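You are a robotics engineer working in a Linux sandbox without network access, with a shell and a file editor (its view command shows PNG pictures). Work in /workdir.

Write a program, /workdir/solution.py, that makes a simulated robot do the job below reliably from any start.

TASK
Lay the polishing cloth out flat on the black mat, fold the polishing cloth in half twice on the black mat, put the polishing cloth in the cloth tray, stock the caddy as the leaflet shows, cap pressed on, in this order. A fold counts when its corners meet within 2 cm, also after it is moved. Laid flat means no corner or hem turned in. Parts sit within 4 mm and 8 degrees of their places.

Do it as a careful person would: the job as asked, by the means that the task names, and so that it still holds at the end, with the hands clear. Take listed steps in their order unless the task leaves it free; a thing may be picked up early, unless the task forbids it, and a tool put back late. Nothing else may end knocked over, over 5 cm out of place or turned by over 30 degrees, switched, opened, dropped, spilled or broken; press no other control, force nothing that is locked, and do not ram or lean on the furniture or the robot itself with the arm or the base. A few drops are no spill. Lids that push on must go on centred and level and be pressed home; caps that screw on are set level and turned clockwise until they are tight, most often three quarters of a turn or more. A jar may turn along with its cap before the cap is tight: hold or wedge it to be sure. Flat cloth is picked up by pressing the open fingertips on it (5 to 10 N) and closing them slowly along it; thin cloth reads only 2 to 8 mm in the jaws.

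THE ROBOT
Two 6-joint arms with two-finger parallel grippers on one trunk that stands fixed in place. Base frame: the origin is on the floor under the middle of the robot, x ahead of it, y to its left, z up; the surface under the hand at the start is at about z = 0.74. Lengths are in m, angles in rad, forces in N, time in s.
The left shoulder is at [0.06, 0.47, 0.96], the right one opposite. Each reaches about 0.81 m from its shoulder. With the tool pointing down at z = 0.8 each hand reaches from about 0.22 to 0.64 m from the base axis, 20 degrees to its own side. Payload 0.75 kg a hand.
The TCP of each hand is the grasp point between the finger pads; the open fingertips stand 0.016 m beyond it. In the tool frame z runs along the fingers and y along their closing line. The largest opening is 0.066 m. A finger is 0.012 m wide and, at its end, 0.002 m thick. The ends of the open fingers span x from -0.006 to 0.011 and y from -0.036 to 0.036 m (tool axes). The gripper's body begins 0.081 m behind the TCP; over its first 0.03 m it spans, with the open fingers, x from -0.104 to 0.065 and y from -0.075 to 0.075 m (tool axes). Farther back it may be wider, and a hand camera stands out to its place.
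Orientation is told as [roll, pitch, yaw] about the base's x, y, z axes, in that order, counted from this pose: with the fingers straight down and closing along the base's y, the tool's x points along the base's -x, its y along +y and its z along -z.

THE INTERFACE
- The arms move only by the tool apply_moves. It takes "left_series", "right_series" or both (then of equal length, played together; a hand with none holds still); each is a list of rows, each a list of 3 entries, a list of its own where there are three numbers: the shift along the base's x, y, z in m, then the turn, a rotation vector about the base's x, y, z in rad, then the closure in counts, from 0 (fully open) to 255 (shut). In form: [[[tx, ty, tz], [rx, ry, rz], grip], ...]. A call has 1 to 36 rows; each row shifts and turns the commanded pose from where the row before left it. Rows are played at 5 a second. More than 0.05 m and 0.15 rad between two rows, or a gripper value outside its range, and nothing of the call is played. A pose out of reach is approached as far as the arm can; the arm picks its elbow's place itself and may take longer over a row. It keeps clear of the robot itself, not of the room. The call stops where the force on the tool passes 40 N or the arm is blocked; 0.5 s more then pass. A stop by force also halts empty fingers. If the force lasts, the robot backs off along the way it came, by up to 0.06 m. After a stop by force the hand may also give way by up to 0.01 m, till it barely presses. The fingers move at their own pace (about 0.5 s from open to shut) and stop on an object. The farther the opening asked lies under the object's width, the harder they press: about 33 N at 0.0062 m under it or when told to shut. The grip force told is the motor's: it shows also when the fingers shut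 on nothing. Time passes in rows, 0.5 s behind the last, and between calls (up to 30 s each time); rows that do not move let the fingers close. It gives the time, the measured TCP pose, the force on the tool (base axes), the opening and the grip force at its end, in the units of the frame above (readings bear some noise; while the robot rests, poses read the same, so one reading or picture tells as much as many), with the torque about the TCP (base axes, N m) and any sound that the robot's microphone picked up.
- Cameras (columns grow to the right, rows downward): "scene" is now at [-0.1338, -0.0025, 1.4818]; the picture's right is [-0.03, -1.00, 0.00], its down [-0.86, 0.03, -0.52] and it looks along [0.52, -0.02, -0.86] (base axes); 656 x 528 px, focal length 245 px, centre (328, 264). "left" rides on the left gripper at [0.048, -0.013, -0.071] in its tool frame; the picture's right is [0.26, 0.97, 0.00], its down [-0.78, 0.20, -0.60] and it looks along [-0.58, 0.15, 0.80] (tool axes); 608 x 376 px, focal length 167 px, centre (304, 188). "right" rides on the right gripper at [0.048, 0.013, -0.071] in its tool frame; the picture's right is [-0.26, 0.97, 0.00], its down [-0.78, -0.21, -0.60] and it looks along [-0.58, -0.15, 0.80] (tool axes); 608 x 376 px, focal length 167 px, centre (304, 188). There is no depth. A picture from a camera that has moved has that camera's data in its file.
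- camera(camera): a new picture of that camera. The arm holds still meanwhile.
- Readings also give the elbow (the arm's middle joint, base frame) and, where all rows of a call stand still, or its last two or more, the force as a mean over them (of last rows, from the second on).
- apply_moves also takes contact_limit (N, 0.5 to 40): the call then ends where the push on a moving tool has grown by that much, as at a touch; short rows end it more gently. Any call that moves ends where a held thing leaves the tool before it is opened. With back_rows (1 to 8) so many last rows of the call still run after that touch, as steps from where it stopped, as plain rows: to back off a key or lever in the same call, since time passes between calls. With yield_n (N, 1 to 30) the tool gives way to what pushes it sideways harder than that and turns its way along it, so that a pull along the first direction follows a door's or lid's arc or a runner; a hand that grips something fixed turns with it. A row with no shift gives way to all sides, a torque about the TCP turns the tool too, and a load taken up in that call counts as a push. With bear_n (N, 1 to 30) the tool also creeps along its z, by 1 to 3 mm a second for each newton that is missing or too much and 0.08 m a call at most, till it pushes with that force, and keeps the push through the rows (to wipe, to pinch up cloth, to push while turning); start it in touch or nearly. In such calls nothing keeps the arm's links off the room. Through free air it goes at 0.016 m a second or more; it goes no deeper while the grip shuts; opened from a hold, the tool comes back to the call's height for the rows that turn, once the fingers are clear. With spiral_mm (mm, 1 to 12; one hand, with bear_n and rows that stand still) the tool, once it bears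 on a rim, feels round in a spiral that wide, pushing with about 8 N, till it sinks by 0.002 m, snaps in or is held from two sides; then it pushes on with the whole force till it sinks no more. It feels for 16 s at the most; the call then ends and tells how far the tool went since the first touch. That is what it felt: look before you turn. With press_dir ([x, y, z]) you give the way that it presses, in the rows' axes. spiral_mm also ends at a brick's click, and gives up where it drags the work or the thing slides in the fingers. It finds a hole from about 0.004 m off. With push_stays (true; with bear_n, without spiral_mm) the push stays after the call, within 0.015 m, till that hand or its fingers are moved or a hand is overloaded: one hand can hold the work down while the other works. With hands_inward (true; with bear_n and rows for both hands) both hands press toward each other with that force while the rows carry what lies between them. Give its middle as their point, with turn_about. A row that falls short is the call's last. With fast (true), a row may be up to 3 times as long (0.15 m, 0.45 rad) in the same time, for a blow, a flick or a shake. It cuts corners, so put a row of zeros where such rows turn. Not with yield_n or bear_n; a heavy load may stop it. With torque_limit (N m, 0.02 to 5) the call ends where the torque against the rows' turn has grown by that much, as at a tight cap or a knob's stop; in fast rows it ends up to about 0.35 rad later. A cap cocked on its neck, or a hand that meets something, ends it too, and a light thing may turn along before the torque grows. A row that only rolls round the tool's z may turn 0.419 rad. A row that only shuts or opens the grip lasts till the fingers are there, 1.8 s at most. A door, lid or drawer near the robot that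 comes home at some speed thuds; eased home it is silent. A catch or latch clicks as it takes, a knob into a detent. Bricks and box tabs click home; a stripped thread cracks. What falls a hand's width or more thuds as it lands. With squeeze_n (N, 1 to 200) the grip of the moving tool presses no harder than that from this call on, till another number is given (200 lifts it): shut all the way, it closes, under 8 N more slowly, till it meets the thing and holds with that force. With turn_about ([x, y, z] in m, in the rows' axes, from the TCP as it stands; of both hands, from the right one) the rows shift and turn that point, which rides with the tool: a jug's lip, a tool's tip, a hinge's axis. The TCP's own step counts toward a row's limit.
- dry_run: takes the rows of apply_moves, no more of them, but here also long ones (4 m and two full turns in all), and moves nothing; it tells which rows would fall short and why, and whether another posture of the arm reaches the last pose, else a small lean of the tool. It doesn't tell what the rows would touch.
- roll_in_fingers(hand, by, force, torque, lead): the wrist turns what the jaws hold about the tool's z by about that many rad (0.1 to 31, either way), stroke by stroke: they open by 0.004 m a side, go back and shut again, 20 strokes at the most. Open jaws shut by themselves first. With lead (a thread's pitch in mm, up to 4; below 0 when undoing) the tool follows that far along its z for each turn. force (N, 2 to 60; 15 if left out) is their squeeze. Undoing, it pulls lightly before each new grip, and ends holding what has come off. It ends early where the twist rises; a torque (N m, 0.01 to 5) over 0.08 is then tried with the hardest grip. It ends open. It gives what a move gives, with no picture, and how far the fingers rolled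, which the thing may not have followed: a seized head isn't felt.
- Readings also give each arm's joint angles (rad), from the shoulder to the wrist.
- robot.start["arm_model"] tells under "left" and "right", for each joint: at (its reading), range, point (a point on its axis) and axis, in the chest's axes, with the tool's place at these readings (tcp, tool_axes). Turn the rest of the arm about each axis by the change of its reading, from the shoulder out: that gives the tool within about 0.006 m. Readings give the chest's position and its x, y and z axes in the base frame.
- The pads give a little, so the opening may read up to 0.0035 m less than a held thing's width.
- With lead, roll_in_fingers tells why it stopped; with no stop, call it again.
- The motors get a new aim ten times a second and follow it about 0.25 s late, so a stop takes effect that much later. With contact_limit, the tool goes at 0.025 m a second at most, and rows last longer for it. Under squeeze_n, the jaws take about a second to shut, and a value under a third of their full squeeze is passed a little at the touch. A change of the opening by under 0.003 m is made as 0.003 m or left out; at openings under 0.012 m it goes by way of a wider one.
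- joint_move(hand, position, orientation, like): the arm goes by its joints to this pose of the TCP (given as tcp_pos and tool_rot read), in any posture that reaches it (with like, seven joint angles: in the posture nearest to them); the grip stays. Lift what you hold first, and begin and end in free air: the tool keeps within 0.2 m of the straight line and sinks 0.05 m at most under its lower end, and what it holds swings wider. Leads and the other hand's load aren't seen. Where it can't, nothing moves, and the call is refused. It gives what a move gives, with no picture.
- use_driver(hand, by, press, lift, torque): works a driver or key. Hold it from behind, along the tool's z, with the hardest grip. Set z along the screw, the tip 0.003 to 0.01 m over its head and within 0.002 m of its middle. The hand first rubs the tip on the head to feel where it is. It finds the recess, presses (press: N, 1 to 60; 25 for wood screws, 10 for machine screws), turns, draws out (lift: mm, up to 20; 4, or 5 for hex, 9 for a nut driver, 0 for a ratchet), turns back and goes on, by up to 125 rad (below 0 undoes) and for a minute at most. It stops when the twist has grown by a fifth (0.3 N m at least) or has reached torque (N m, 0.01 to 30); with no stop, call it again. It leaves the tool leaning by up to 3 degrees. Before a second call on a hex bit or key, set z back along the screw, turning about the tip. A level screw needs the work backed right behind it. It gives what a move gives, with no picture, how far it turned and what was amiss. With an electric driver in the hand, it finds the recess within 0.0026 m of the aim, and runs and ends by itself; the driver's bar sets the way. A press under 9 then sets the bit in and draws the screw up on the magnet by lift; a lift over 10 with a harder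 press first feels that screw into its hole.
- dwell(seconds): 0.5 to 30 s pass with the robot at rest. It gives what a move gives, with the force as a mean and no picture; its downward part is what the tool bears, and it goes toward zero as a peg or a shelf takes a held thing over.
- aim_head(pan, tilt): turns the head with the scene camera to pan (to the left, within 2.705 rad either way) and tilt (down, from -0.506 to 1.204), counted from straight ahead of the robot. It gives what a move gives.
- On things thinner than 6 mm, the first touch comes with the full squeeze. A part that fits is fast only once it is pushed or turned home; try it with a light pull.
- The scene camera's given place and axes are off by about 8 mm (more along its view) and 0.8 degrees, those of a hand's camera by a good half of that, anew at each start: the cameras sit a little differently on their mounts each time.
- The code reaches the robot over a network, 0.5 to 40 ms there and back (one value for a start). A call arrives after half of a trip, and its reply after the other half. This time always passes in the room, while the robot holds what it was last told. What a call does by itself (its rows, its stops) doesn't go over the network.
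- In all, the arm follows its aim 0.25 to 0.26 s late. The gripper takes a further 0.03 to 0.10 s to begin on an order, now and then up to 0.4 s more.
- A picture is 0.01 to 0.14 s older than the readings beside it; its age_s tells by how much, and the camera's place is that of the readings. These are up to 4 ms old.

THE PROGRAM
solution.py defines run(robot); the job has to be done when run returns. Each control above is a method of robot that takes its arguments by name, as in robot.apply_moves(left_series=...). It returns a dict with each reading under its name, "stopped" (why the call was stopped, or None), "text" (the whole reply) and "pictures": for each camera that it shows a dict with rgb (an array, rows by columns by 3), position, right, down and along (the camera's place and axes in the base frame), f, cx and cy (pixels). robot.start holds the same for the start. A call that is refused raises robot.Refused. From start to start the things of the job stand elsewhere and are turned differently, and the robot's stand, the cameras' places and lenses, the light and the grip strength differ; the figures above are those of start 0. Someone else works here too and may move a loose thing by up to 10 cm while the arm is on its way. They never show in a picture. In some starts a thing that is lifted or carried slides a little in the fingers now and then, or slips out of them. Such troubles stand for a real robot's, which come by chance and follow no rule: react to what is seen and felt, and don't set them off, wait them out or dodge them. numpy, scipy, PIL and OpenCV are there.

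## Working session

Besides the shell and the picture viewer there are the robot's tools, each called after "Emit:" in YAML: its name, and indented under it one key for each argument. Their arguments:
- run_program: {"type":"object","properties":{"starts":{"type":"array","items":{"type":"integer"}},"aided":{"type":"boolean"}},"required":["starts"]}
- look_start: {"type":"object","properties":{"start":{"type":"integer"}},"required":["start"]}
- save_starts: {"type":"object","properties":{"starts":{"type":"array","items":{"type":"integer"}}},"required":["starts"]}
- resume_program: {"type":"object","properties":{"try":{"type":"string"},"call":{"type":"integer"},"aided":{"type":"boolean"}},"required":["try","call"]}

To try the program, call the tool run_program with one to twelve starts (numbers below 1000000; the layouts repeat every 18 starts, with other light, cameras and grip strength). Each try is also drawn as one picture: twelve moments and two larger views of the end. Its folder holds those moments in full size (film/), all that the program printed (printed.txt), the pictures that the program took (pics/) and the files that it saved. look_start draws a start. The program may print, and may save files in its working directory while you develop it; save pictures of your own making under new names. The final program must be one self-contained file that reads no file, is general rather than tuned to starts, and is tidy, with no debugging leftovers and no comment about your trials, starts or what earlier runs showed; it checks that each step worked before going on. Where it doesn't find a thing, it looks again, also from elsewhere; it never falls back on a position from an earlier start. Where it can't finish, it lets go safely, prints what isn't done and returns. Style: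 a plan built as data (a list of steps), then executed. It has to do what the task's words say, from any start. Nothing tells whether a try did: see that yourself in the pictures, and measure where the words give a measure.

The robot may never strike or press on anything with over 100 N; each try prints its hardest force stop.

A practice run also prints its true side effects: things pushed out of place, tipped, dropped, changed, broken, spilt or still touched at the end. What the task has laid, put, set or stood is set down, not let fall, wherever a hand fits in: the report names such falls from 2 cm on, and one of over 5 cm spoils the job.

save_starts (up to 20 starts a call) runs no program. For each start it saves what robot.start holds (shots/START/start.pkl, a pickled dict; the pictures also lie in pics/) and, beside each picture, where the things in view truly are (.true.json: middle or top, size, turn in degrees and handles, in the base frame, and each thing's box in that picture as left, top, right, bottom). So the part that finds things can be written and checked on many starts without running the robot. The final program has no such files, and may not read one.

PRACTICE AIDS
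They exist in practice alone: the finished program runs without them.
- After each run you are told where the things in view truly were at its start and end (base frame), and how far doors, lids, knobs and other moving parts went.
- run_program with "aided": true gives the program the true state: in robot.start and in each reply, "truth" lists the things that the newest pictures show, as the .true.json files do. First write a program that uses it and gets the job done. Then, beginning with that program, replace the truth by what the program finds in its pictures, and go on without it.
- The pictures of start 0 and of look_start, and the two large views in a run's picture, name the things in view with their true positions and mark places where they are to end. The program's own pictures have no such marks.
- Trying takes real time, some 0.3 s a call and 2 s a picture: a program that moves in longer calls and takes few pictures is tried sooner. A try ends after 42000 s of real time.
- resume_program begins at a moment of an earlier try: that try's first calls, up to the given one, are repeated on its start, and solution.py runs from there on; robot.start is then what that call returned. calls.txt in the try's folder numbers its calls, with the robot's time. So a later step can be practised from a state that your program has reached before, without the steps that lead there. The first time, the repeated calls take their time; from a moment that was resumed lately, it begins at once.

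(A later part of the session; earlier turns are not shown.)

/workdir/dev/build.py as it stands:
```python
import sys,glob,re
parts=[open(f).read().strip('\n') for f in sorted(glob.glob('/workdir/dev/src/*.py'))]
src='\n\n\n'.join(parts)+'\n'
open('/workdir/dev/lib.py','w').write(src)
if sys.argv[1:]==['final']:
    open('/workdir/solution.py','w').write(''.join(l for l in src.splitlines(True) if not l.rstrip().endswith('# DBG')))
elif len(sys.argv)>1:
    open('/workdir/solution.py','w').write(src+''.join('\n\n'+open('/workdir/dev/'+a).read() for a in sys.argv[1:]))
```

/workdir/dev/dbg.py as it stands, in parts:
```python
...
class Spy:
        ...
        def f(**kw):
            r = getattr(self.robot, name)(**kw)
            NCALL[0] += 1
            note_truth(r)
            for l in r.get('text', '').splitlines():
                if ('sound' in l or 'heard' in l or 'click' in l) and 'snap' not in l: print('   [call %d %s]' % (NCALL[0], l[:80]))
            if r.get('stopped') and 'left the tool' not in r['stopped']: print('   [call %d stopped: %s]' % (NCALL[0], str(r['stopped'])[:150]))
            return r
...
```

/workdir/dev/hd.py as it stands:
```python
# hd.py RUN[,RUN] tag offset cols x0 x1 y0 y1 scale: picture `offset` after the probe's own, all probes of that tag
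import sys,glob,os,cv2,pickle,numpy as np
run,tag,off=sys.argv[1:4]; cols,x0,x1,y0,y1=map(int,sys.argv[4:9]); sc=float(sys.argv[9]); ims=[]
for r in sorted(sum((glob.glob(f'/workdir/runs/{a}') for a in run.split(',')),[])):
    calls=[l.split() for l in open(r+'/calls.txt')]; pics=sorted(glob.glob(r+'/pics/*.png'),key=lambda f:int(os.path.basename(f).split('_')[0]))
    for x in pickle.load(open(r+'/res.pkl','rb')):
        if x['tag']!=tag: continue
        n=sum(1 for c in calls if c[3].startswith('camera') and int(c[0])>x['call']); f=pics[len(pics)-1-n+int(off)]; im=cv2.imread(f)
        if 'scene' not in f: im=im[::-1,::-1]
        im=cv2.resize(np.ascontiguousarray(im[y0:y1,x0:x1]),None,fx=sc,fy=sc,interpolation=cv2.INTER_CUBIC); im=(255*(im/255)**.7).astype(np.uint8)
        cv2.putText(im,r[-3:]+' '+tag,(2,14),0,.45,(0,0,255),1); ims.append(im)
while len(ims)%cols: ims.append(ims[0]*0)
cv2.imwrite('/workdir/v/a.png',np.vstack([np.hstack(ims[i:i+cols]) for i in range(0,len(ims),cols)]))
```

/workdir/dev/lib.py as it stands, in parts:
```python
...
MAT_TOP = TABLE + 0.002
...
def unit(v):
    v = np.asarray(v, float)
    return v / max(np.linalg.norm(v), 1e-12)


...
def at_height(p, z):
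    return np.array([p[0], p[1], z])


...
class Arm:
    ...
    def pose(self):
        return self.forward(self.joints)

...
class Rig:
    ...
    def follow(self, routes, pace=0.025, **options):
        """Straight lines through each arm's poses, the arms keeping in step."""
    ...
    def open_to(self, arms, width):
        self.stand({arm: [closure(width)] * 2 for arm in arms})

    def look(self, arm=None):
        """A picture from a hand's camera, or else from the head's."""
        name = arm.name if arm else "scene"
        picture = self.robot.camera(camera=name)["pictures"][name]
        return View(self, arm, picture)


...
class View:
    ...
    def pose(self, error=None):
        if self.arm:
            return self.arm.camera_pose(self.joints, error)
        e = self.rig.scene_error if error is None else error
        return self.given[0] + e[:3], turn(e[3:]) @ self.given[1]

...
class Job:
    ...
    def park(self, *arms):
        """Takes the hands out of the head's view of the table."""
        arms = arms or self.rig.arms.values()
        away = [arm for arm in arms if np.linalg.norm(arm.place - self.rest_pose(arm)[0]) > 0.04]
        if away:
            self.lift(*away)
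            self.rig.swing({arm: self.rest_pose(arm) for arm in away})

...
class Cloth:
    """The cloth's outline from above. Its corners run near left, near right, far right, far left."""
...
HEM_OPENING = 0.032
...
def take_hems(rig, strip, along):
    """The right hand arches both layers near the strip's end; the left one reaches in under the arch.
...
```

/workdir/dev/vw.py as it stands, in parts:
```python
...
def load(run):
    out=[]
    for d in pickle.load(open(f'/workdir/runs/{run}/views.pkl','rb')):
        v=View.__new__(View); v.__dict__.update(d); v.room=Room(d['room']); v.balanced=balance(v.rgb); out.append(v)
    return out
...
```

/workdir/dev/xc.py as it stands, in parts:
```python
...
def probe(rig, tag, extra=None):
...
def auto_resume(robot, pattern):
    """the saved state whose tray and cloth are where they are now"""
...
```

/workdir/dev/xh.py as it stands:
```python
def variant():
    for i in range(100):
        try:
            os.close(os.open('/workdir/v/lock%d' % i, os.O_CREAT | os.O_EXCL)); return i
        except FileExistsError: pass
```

Emit:
resume_program:
  try: "110_start445"
  call: 154
  aided: true

```text
start 445: the program ran to its end; ended at 286 s after 59 calls; force stops 0; side effects: lens cloth is still touched; picture: runs/123_start445/film.png
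truly, at the start (base frame, m): polishing cloth middle [0.355, 0.367, 0.74], its own corners [[0.24, 0.557, 0.741], [0.191, 0.264, 0.702], [0.462, 0.185, 0.742], [0.533, 0.479, 0.741]], 100% lying open; black mat top [0.455, -0.05, 0.742], turned -90.0 degrees; cloth tray top [0.408, -0.308, 0.745], turned 87.0 degrees; cleaning caddy middle [0.537, 0.284, 0.756], turned -101.0 degrees; dropper bottle middle [0.512, -0.464, 0.78], turned 158.0 degrees; dust blower middle [0.656, -0.552, 0.797], turned 6.0 degrees; swab tube middle [0.441, -0.505, 0.78], turned -87.0 degrees; dropper cap middle [0.684, -0.435, 0.75], turned 91.0 degrees; cloth tray middle [0.408, -0.308, 0.753], turned 87.0 degrees
truly, at the end (base frame, m): polishing cloth middle [0.425, -0.025, 0.749], its own corners [[0.283, 0.036, 0.775], [0.56, 0.06, 0.743], [0.564, 0.057, 0.746], [0.279, 0.033, 0.78]], 50% lying open; black mat top [0.455, -0.05, 0.742], turned -90.0 degrees; cloth tray top [0.408, -0.308, 0.745], turned 87.0 degrees; cleaning caddy middle [0.581, 0.274, 0.756], turned -102.0 degrees; dropper bottle middle [0.512, -0.464, 0.78], turned 158.0 degrees; dust blower middle [0.656, -0.552, 0.797], turned 6.0 degrees; swab tube middle [0.441, -0.505, 0.78], turned -87.0 degrees; dropper cap middle [0.684, -0.435, 0.75], turned 91.0 degrees; cloth tray middle [0.408, -0.308, 0.753], turned 87.0 degrees
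V1 | t-2/7 | dz-2.1 | z [33, 38] w2.5
```

```bash
cd /workdir; python3 dev/hd.py '122_*,123_*' st 0 5 220 390 170 320 2.2
```

```text
(no output)
```

View /workdir/v/a.png

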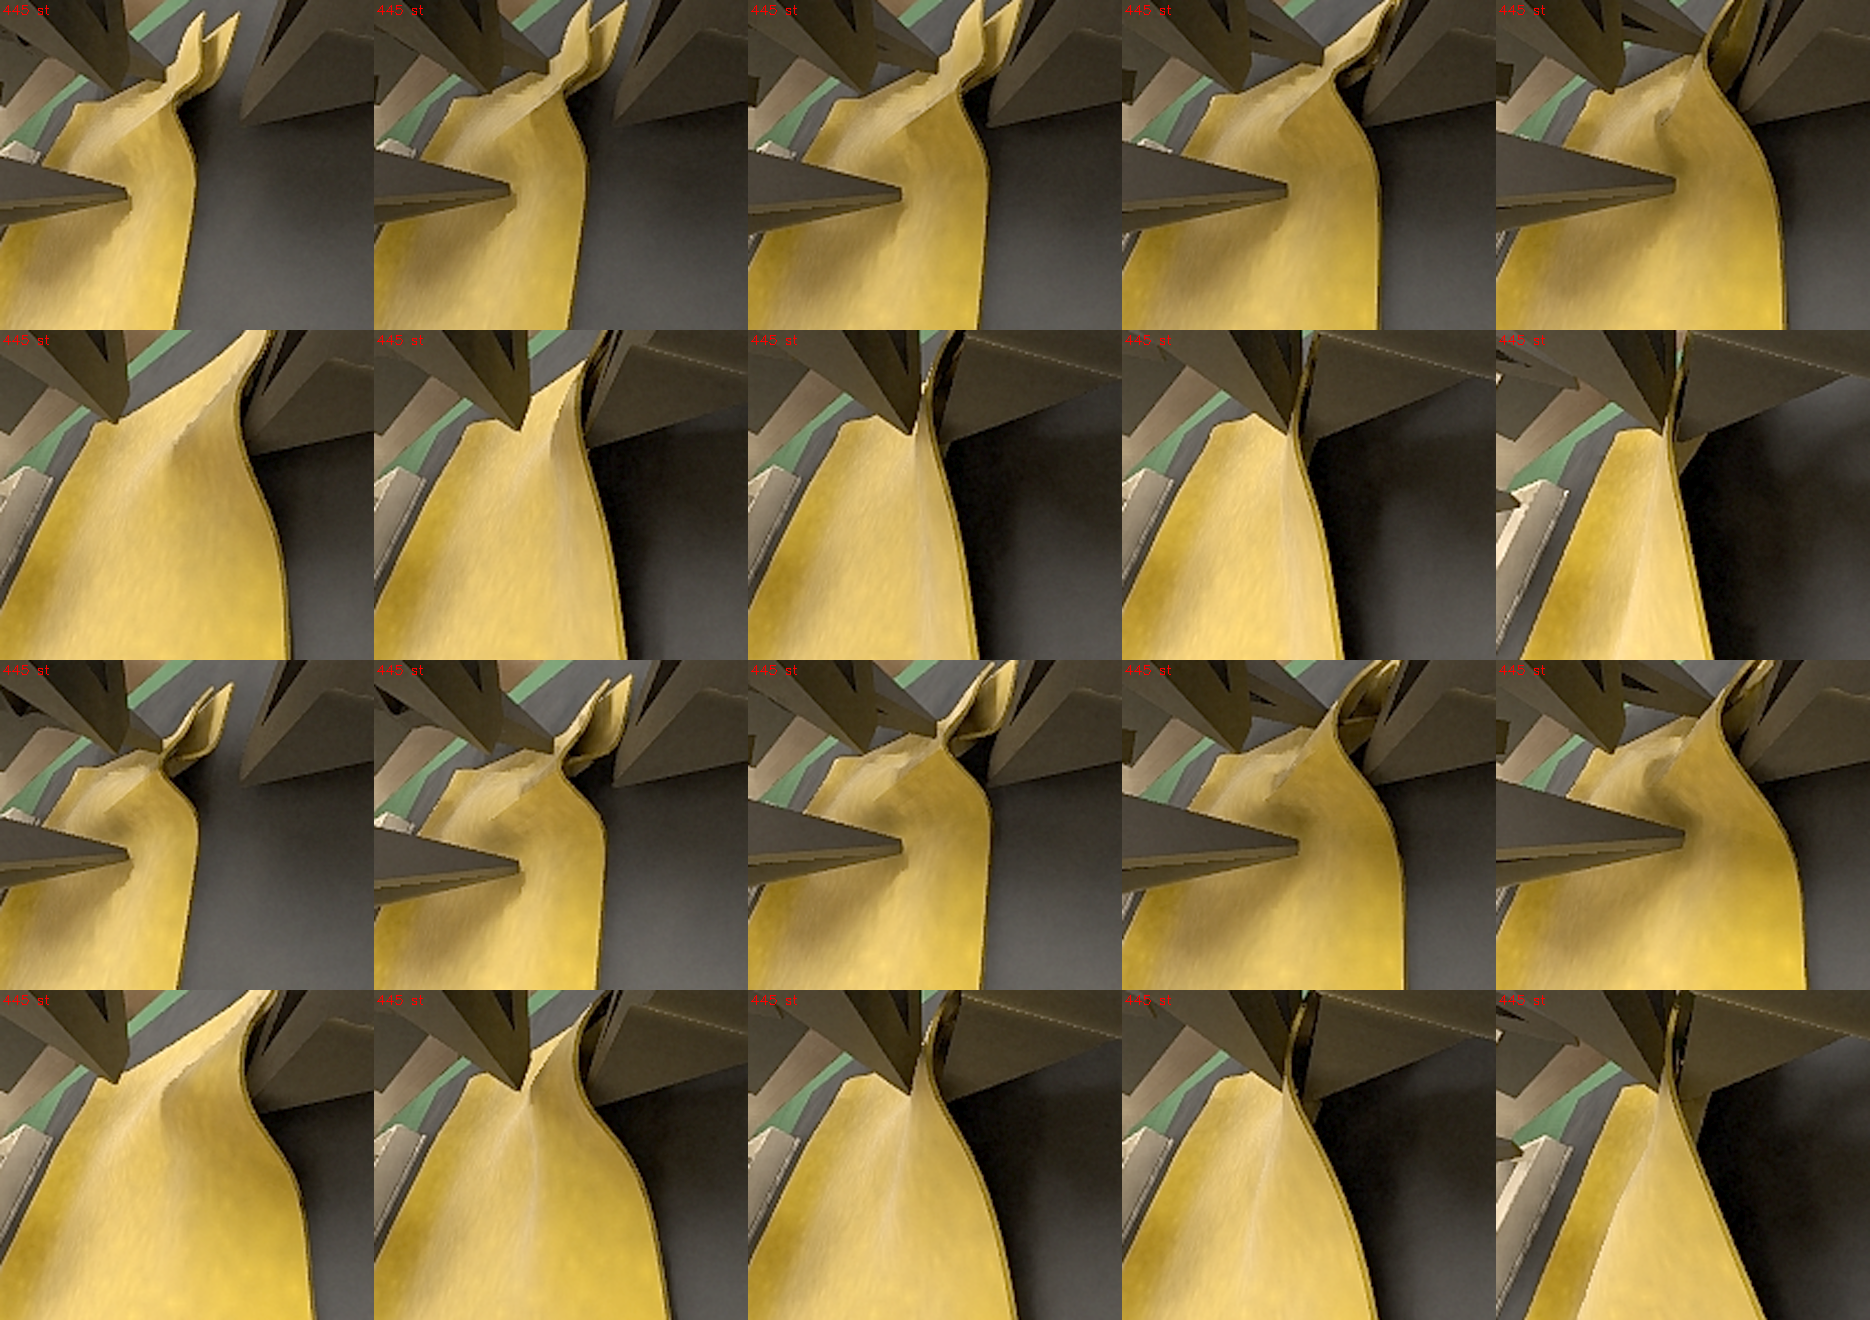

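```bash
cd /workdir; cat dev/src/65_caddy.py; grep -n "squeeze" dev/src/*.py; head -3 runs/110_start445/calls.txt; sed -n 155,200p runs/110_start445/calls.txt | awk '{printf "%s:%s:%s ",$1,$2,substr($4,1,3)}'; echo; sed -n 155,204p runs/122_start445/calls.txt | awk '{printf "%s:%s:%s ",$1,$2,substr($4,1,3)}'; echo;  sed -n 136,175p runs/110_start447/calls.txt | awk '{printf "%s:%s:%s ",$1,$2,substr($4,1,3)}'
```

```text
# ---------------------------------------------------------------- the caddy in the way

# Where the left hand comes down at the end of the second fold: the far left corner of that room.
FOLDING_ROOM = np.array([0.585, 0.185])


def move_caddy(job, shift):
    """Lifts the measured caddy by its middle well and sets it down aside."""
    rig, arm = job.rig, job.rig.left
    well = job.caddy.seat(BLOWER).at(0.004)
    outward = arm.outward(well)
    pose = arm.within_reach(well, tool_axes(outward + wrap(2 * (job.caddy.yaw - outward)) / 2))
    arm.grip = 0
    job.approach(arm, (pose[0] + 0.025 * UP, pose[1]))
    hover(rig, arm, pose, 0.022)
    haul(rig, arm, [pose], 0.008)
    rig.stand({arm: [255] * 8}, squeeze_n=200.0)
    try:
        if arm.width < 1.7 * WELLS[BLOWER][1]:
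            raise Failed("the caddy is not in the fingers")
        haul(rig, arm, [(pose[0] + 0.012 * UP + share * shift, pose[1]) for share in (0, 1)], 0.012)
        haul(rig, arm, [(pose[0] + shift - 0.001 * UP, pose[1])], 0.005)
        job.caddy_shift = job.caddy_shift + shift
    finally:
        let_go(rig, arm)


def stands_on_cloth(view, caddy):
    """The cloth runs up to a stretch of the plate's edge, and does not lie over it."""
    points, ways, owners = caddy_edges()
    edge, inward = (column[owners == "plate"] @ rot_z(caddy.yaw).T for column in (points, ways))
    inside, outside = (is_yellow(colours_at(view.rgb, view.pixels(caddy.middle + edge + step)))
                       for step in (0.005 * inward, -0.006 * inward - 0.008 * UP))
    return outside.sum() >= 4 and inside.sum() < outside.sum() / 4


def free_cloth(job):
    """Takes the caddy off the cloth, where it stands on it."""
    for _ in range(3):
        view = job.overview()
        rough = rough_caddy(view, job.room)
        if rough is None or not stands_on_cloth(view, rough):
            return
        away = rough.middle - Cloth(view, job.room).middle
        if not stands_on_cloth(measure_caddy(job, rough, BLOWER), job.caddy):
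            return
        across = heading(job.caddy.yaw + np.pi / 2)
        move_caddy(job, 0.042 * np.sign(across @ away) * across)
    raise Failed("the caddy stands on the cloth")


def in_folding_room(caddy):
    """How far the caddy's wells reach into the room that the left hand needs."""
    rims = np.concatenate([well.foot + well.kind.radius * ROUND for well in caddy.wells()])
    return (FOLDING_ROOM[1] - rims[rims[:, 0] < FOLDING_ROOM[0], 1]).max(initial=0.0)


def make_room(job):
    for _ in range(3):
        rough = rough_caddy(job.overview(), job.room)
        if rough and not in_folding_room(rough):
            return
        measure_caddy(job, rough, BLOWER)
        if not (depth := in_folding_room(job.caddy)):
            return
        move_caddy(job, np.array([0.0, depth + 0.012, 0.0]))
    raise Failed("the caddy is in the way")


def put_caddy_back(job):
    if np.linalg.norm(job.caddy_shift) > 0.03:
        measure_caddy(job, rough_caddy(job.overview(), job.room), BLOWER)
        move_caddy(job, -job.caddy_shift)
dev/src/50_things.py:35:    squeeze: float = 0.0
dev/src/60_stock.py:128:    rig.stand({arm: [255] * 8}, squeeze_n=kind.squeeze)
dev/src/65_caddy.py:19:    rig.stand({arm: [255] * 8}, squeeze_n=200.0)
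1 1.1 s aim_head
2 4.3 s apply_moves
3 4.3 s camera
155:225.2:cam 156:228.8:joi 157:230.5:app 158:234.9:app 159:235.8:app 160:236.5:app 161:237.2:app 162:238.1:app 163:238.8:app 164:240.7:app 165:242.8:app 166:243.8:app 167:243.8:cam 168:245.1:app 169:246.3:app 170:247.0:app 171:247.7:app 172:248.6:app 173:249.4:app 174:250.1:app 175:250.9:app 176:251.6:app 177:252.4:app 178:253.1:app 179:253.8:app 180:254.6:app 181:255.3:app 182:256.0:app 183:256.7:app 184:258.6:app 185:260.2:app 186:261.5:app 187:262.4:app 188:264.1:app 189:265.0:app 190:266.3:app 191:267.2:app 192:268.2:app 193:268.2:cam 194:268.2:cam 195:269.2:app 196:270.3:app 197:271.8:app 198:273.1:app 199:277.3:app 200:277.3:cam 
155:225.2:cam 156:226.2:dwe 157:226.2:cam 158:229.9:joi 159:231.7:app 160:236.0:app 161:236.9:app 162:237.6:app 163:238.3:app 164:239.1:app 165:239.8:app 166:241.7:app 167:243.2:app 168:244.2:app 169:244.2:cam 170:245.5:app 171:246.7:app 172:247.4:app 173:248.1:app 174:248.1:cam 175:248.9:app 176:249.6:app 177:250.3:app 178:250.3:cam 179:251.1:app 180:251.8:app 181:251.8:cam 182:252.5:app 183:253.3:app 184:254.0:app 185:254.0:cam 186:254.8:app 187:255.5:app 188:255.5:cam 189:257.4:app 190:259.0:app 191:259.0:cam 192:260.3:app 193:261.2:app 194:261.3:cam 195:262.9:app 196:263.8:app 197:263.8:cam 198:269.8:app 199:270.7:app 200:270.7:cam 201:271.7:app 202:271.7:cam 
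136:195.8:cam 137:199.6:joi 138:201.3:app 139:205.5:app 140:206.4:app 141:207.2:app 142:207.9:app 143:208.6:app 144:209.4:app 145:211.3:app 146:212.9:app 147:215.6:app 148:216.6:app 149:216.6:cam 150:217.9:app 151:219.0:app 152:219.7:app 153:220.5:app 154:221.2:app 155:222.0:app 156:222.7:app 157:223.4:app 158:224.2:app 159:224.9:app 160:225.7:app 161:226.4:app 162:227.2:app 163:227.9:app 164:228.7:app 165:229.4:app 166:231.6:app 167:233.1:app 168:234.4:app 169:235.4:app 170:237.4:app 171:238.3:app 172:239.5:app 173:240.4:app 174:241.3:app 175:241.4:cam 
```

```bash
cd /workdir; cat > dev/x53.py <<'E'
def main(robot):
    try:
        job = auto_resume(robot, '110_*'); STAGE[0] = 'f2'; rig = job.rig; PICS.append('in')
        for k in range(3):
            job.park(rig.right)
            strip = Cloth(rig.look(), job.room, MAT_TOP + 0.004); probe(rig, 'before', strip.corners)
            if take_hems(rig, strip, unit(at_height(strip.corners[3] - strip.corners[0], 0.0))):
                rig.open_to([rig.left], HEM_OPENING); rig.follow({rig.left: [(rig.left.place + [0, 0.047, 0.004], rig.left.pose[1])]}, 0.01)
    finally: print(' | '.join(LINE))
E
cat > dev/r13.py <<'E'
import pickle,glob,sys,numpy as np
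mm=lambda v:' '.join('%3d'%round(x*1e3) for x in v)
for r in sorted(sum((glob.glob(f'/workdir/runs/{a}') for a in sys.argv[1:]),[])):
    R=[x for x in pickle.load(open(r+'/res.pkl','rb')) if x['stage']=='f2']
    for x in R:
        if x['tag']=='before': b=x; o=r[-3:]+' c0 %s c3 %s'%(mm(x['c'][0][:2]),mm((x['c'][3]-x['c'][0])[:2]))
        if x['tag']=='front': f=x
        if x['tag']=='in': i=x
        if x['tag']=='lifted': print(o,'| t',mm(f['extra'][:2]),'| Ltip-c0',mm(i['L']-f['c'][0]),'| lifted c0',mm(x['c'][0]-f['c'][0]),'c3',mm(x['c'][3]-f['c'][3]),'s%.1f w%.1f'%(x['extra'][0],x['w'][0]*1e3))
E
python3 dev/build.py dbg.py xh.py xc.py x53.py; python3 - <<'E'
import pickle,numpy as np
for r in ('122','123'):
    R=pickle.load(open(f'/workdir/runs/{r}_start445/res.pkl','rb')); print([((x['L']-R[0]['c'][0])*1e3).round().astype(int).tolist() for x in R[1:]])
E
```

```text
[[43, 5, 15], [43, -3, 14], [43, -11, 16], [43, -18, 17], [44, -25, 16], [44, -26, 16], [43, -27, 16], [44, -27, 16], [43, -28, 16], [41, -25, 34]]
[[39, 8, 15], [35, -7, 16], [40, -10, 15], [39, -21, 16], [41, -28, 15], [41, -29, 15], [42, -29, 15], [41, -30, 14], [40, -30, 14], [41, -28, 33]]
```

Emit:
resume_program:
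  try: "110_start445"
  call: 154
  aided: true

```text
start 445: the program ran to its end; ended at 368 s after 141 calls; force stops 0; side effects: none; picture: runs/124_start445/film.png
truly, at the start (base frame, m): polishing cloth middle [0.355, 0.367, 0.74], its own corners [[0.24, 0.557, 0.741], [0.191, 0.264, 0.702], [0.462, 0.185, 0.742], [0.533, 0.479, 0.741]], 100% lying open; black mat top [0.455, -0.05, 0.742], turned -90.0 degrees; cloth tray top [0.408, -0.308, 0.745], turned 87.0 degrees; cleaning caddy middle [0.537, 0.284, 0.756], turned -101.0 degrees; dropper bottle middle [0.512, -0.464, 0.78], turned 158.0 degrees; dust blower middle [0.656, -0.552, 0.797], turned 6.0 degrees; swab tube middle [0.441, -0.505, 0.78], turned -87.0 degrees; dropper cap middle [0.684, -0.435, 0.75], turned 91.0 degrees; cloth tray middle [0.408, -0.308, 0.753], turned 87.0 degrees
truly, at the end (base frame, m): polishing cloth middle [0.41, -0.028, 0.744], its own corners [[0.247, 0.021, 0.743], [0.545, 0.063, 0.743], [0.548, 0.062, 0.746], [0.249, 0.019, 0.745]], 53% lying open; black mat top [0.455, -0.05, 0.742], turned -90.0 degrees; cloth tray top [0.408, -0.308, 0.745], turned 87.0 degrees; cleaning caddy middle [0.581, 0.274, 0.756], turned -102.0 degrees; dropper bottle middle [0.512, -0.464, 0.78], turned 158.0 degrees; dust blower middle [0.656, -0.552, 0.797], turned 6.0 degrees; swab tube middle [0.441, -0.505, 0.78], turned -87.0 degrees; dropper cap middle [0.684, -0.435, 0.75], turned 91.0 degrees; cloth tray middle [0.408, -0.308, 0.753], turned 87.0 degrees
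t-0/8 | s1.0 | t-4/7 | s0.0 | t-4/7 | s1.0
```

```bash
cd /workdir; python3 dev/r13.py '124_*'
```

```text
445 c0 275  48 c3   4  -3 | t   0   8 | Ltip-c0  42 -25  16 | lifted c0 -11  -3   0 c3  -9  -2  22 s1.0 w1.8
445 c0 265  42 c3   5  -2 | t  -4   7 | Ltip-c0  45 -20  17 | lifted c0  -8  -8  31 c3  -9  -6  32 s0.0 w2.3
445 c0 255  34 c3   2  -3 | t  -4   7 | Ltip-c0  43  33  25 | lifted c0 -11  -4   0 c3 -11  -2   0 s1.0 w0.0
```

```bash
cd /workdir; wc -l dev/src/*.py; ls dev
```

```text
    84 dev/src/00_base.py
   332 dev/src/10_arm.py
   206 dev/src/20_calib.py
   105 dev/src/25_survey.py
   146 dev/src/30_see.py
   254 dev/src/40_cloth.py
   349 dev/src/45_fold.py
   259 dev/src/50_things.py
   131 dev/src/55_plan.py
   286 dev/src/60_stock.py
    75 dev/src/65_caddy.py
    69 dev/src/70_run.py
  2296 total
build.py
c1.py
c10.py
c11.py
c12.py
c13.py
c2.py
c3.py
c4.py
c5.py
c6.py
c7.py
c8.py
c9.py
c9b.py
cl.py
cz.py
dbg.py
ha.py
hb.py
hc.py
hd.py
hl.py
hs.py
lib.py
mh.py
mix.py
old
p1.py
p2.py
p3.py
p4.py
p5.py
p6.py
p7.py
p8.py
p9.py
poses.pkl
q1.py
q2.py
q3.py
q4.py
q5.py
q6.py
q7.py
q8.py
q9.py
r1.py
r10.py
r11.py
r12.py
r13.py
r2.py
r3.py
r4.py
r5.py
r6.py
r7.py
r8.py
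r9.py
s1.py
s2.py
s3.py
sheet.py
so.py
src
st.py
sv.py
t1.py
t2.py
t3.py
t4.py
t5.py
t6.py
tv.py
vw.py
x1.py
x10.py
x11.py
x12.py
x13.py
x14.py
x15.py
x16.py
x17.py
x18.py
x19.py
x2.py
x20.py
x21.py
x22.py
x23.py
x24.py
x25.py
x26.py
x27.py
x28.py
x29.py
x3.py
x30.py
x31.py
x32.py
x33.py
x34.py
x35.py
x36.py
x37.py
x38.py
x39.py
x4.py
x40.py
x41.py
x42.py
x43.py
x44.py
x45.py
x46.py
x47.py
x48.py
x49.py
x5.py
x50.py
x51.py
x52.py
x53.py
x6.py
x7.py
x8.py
x9.py
xc.py
xf.py
xh.py
xu.py
y1.py
y2.py
y3.py
y4.py
yc.py
zl.py
zoom.py
```

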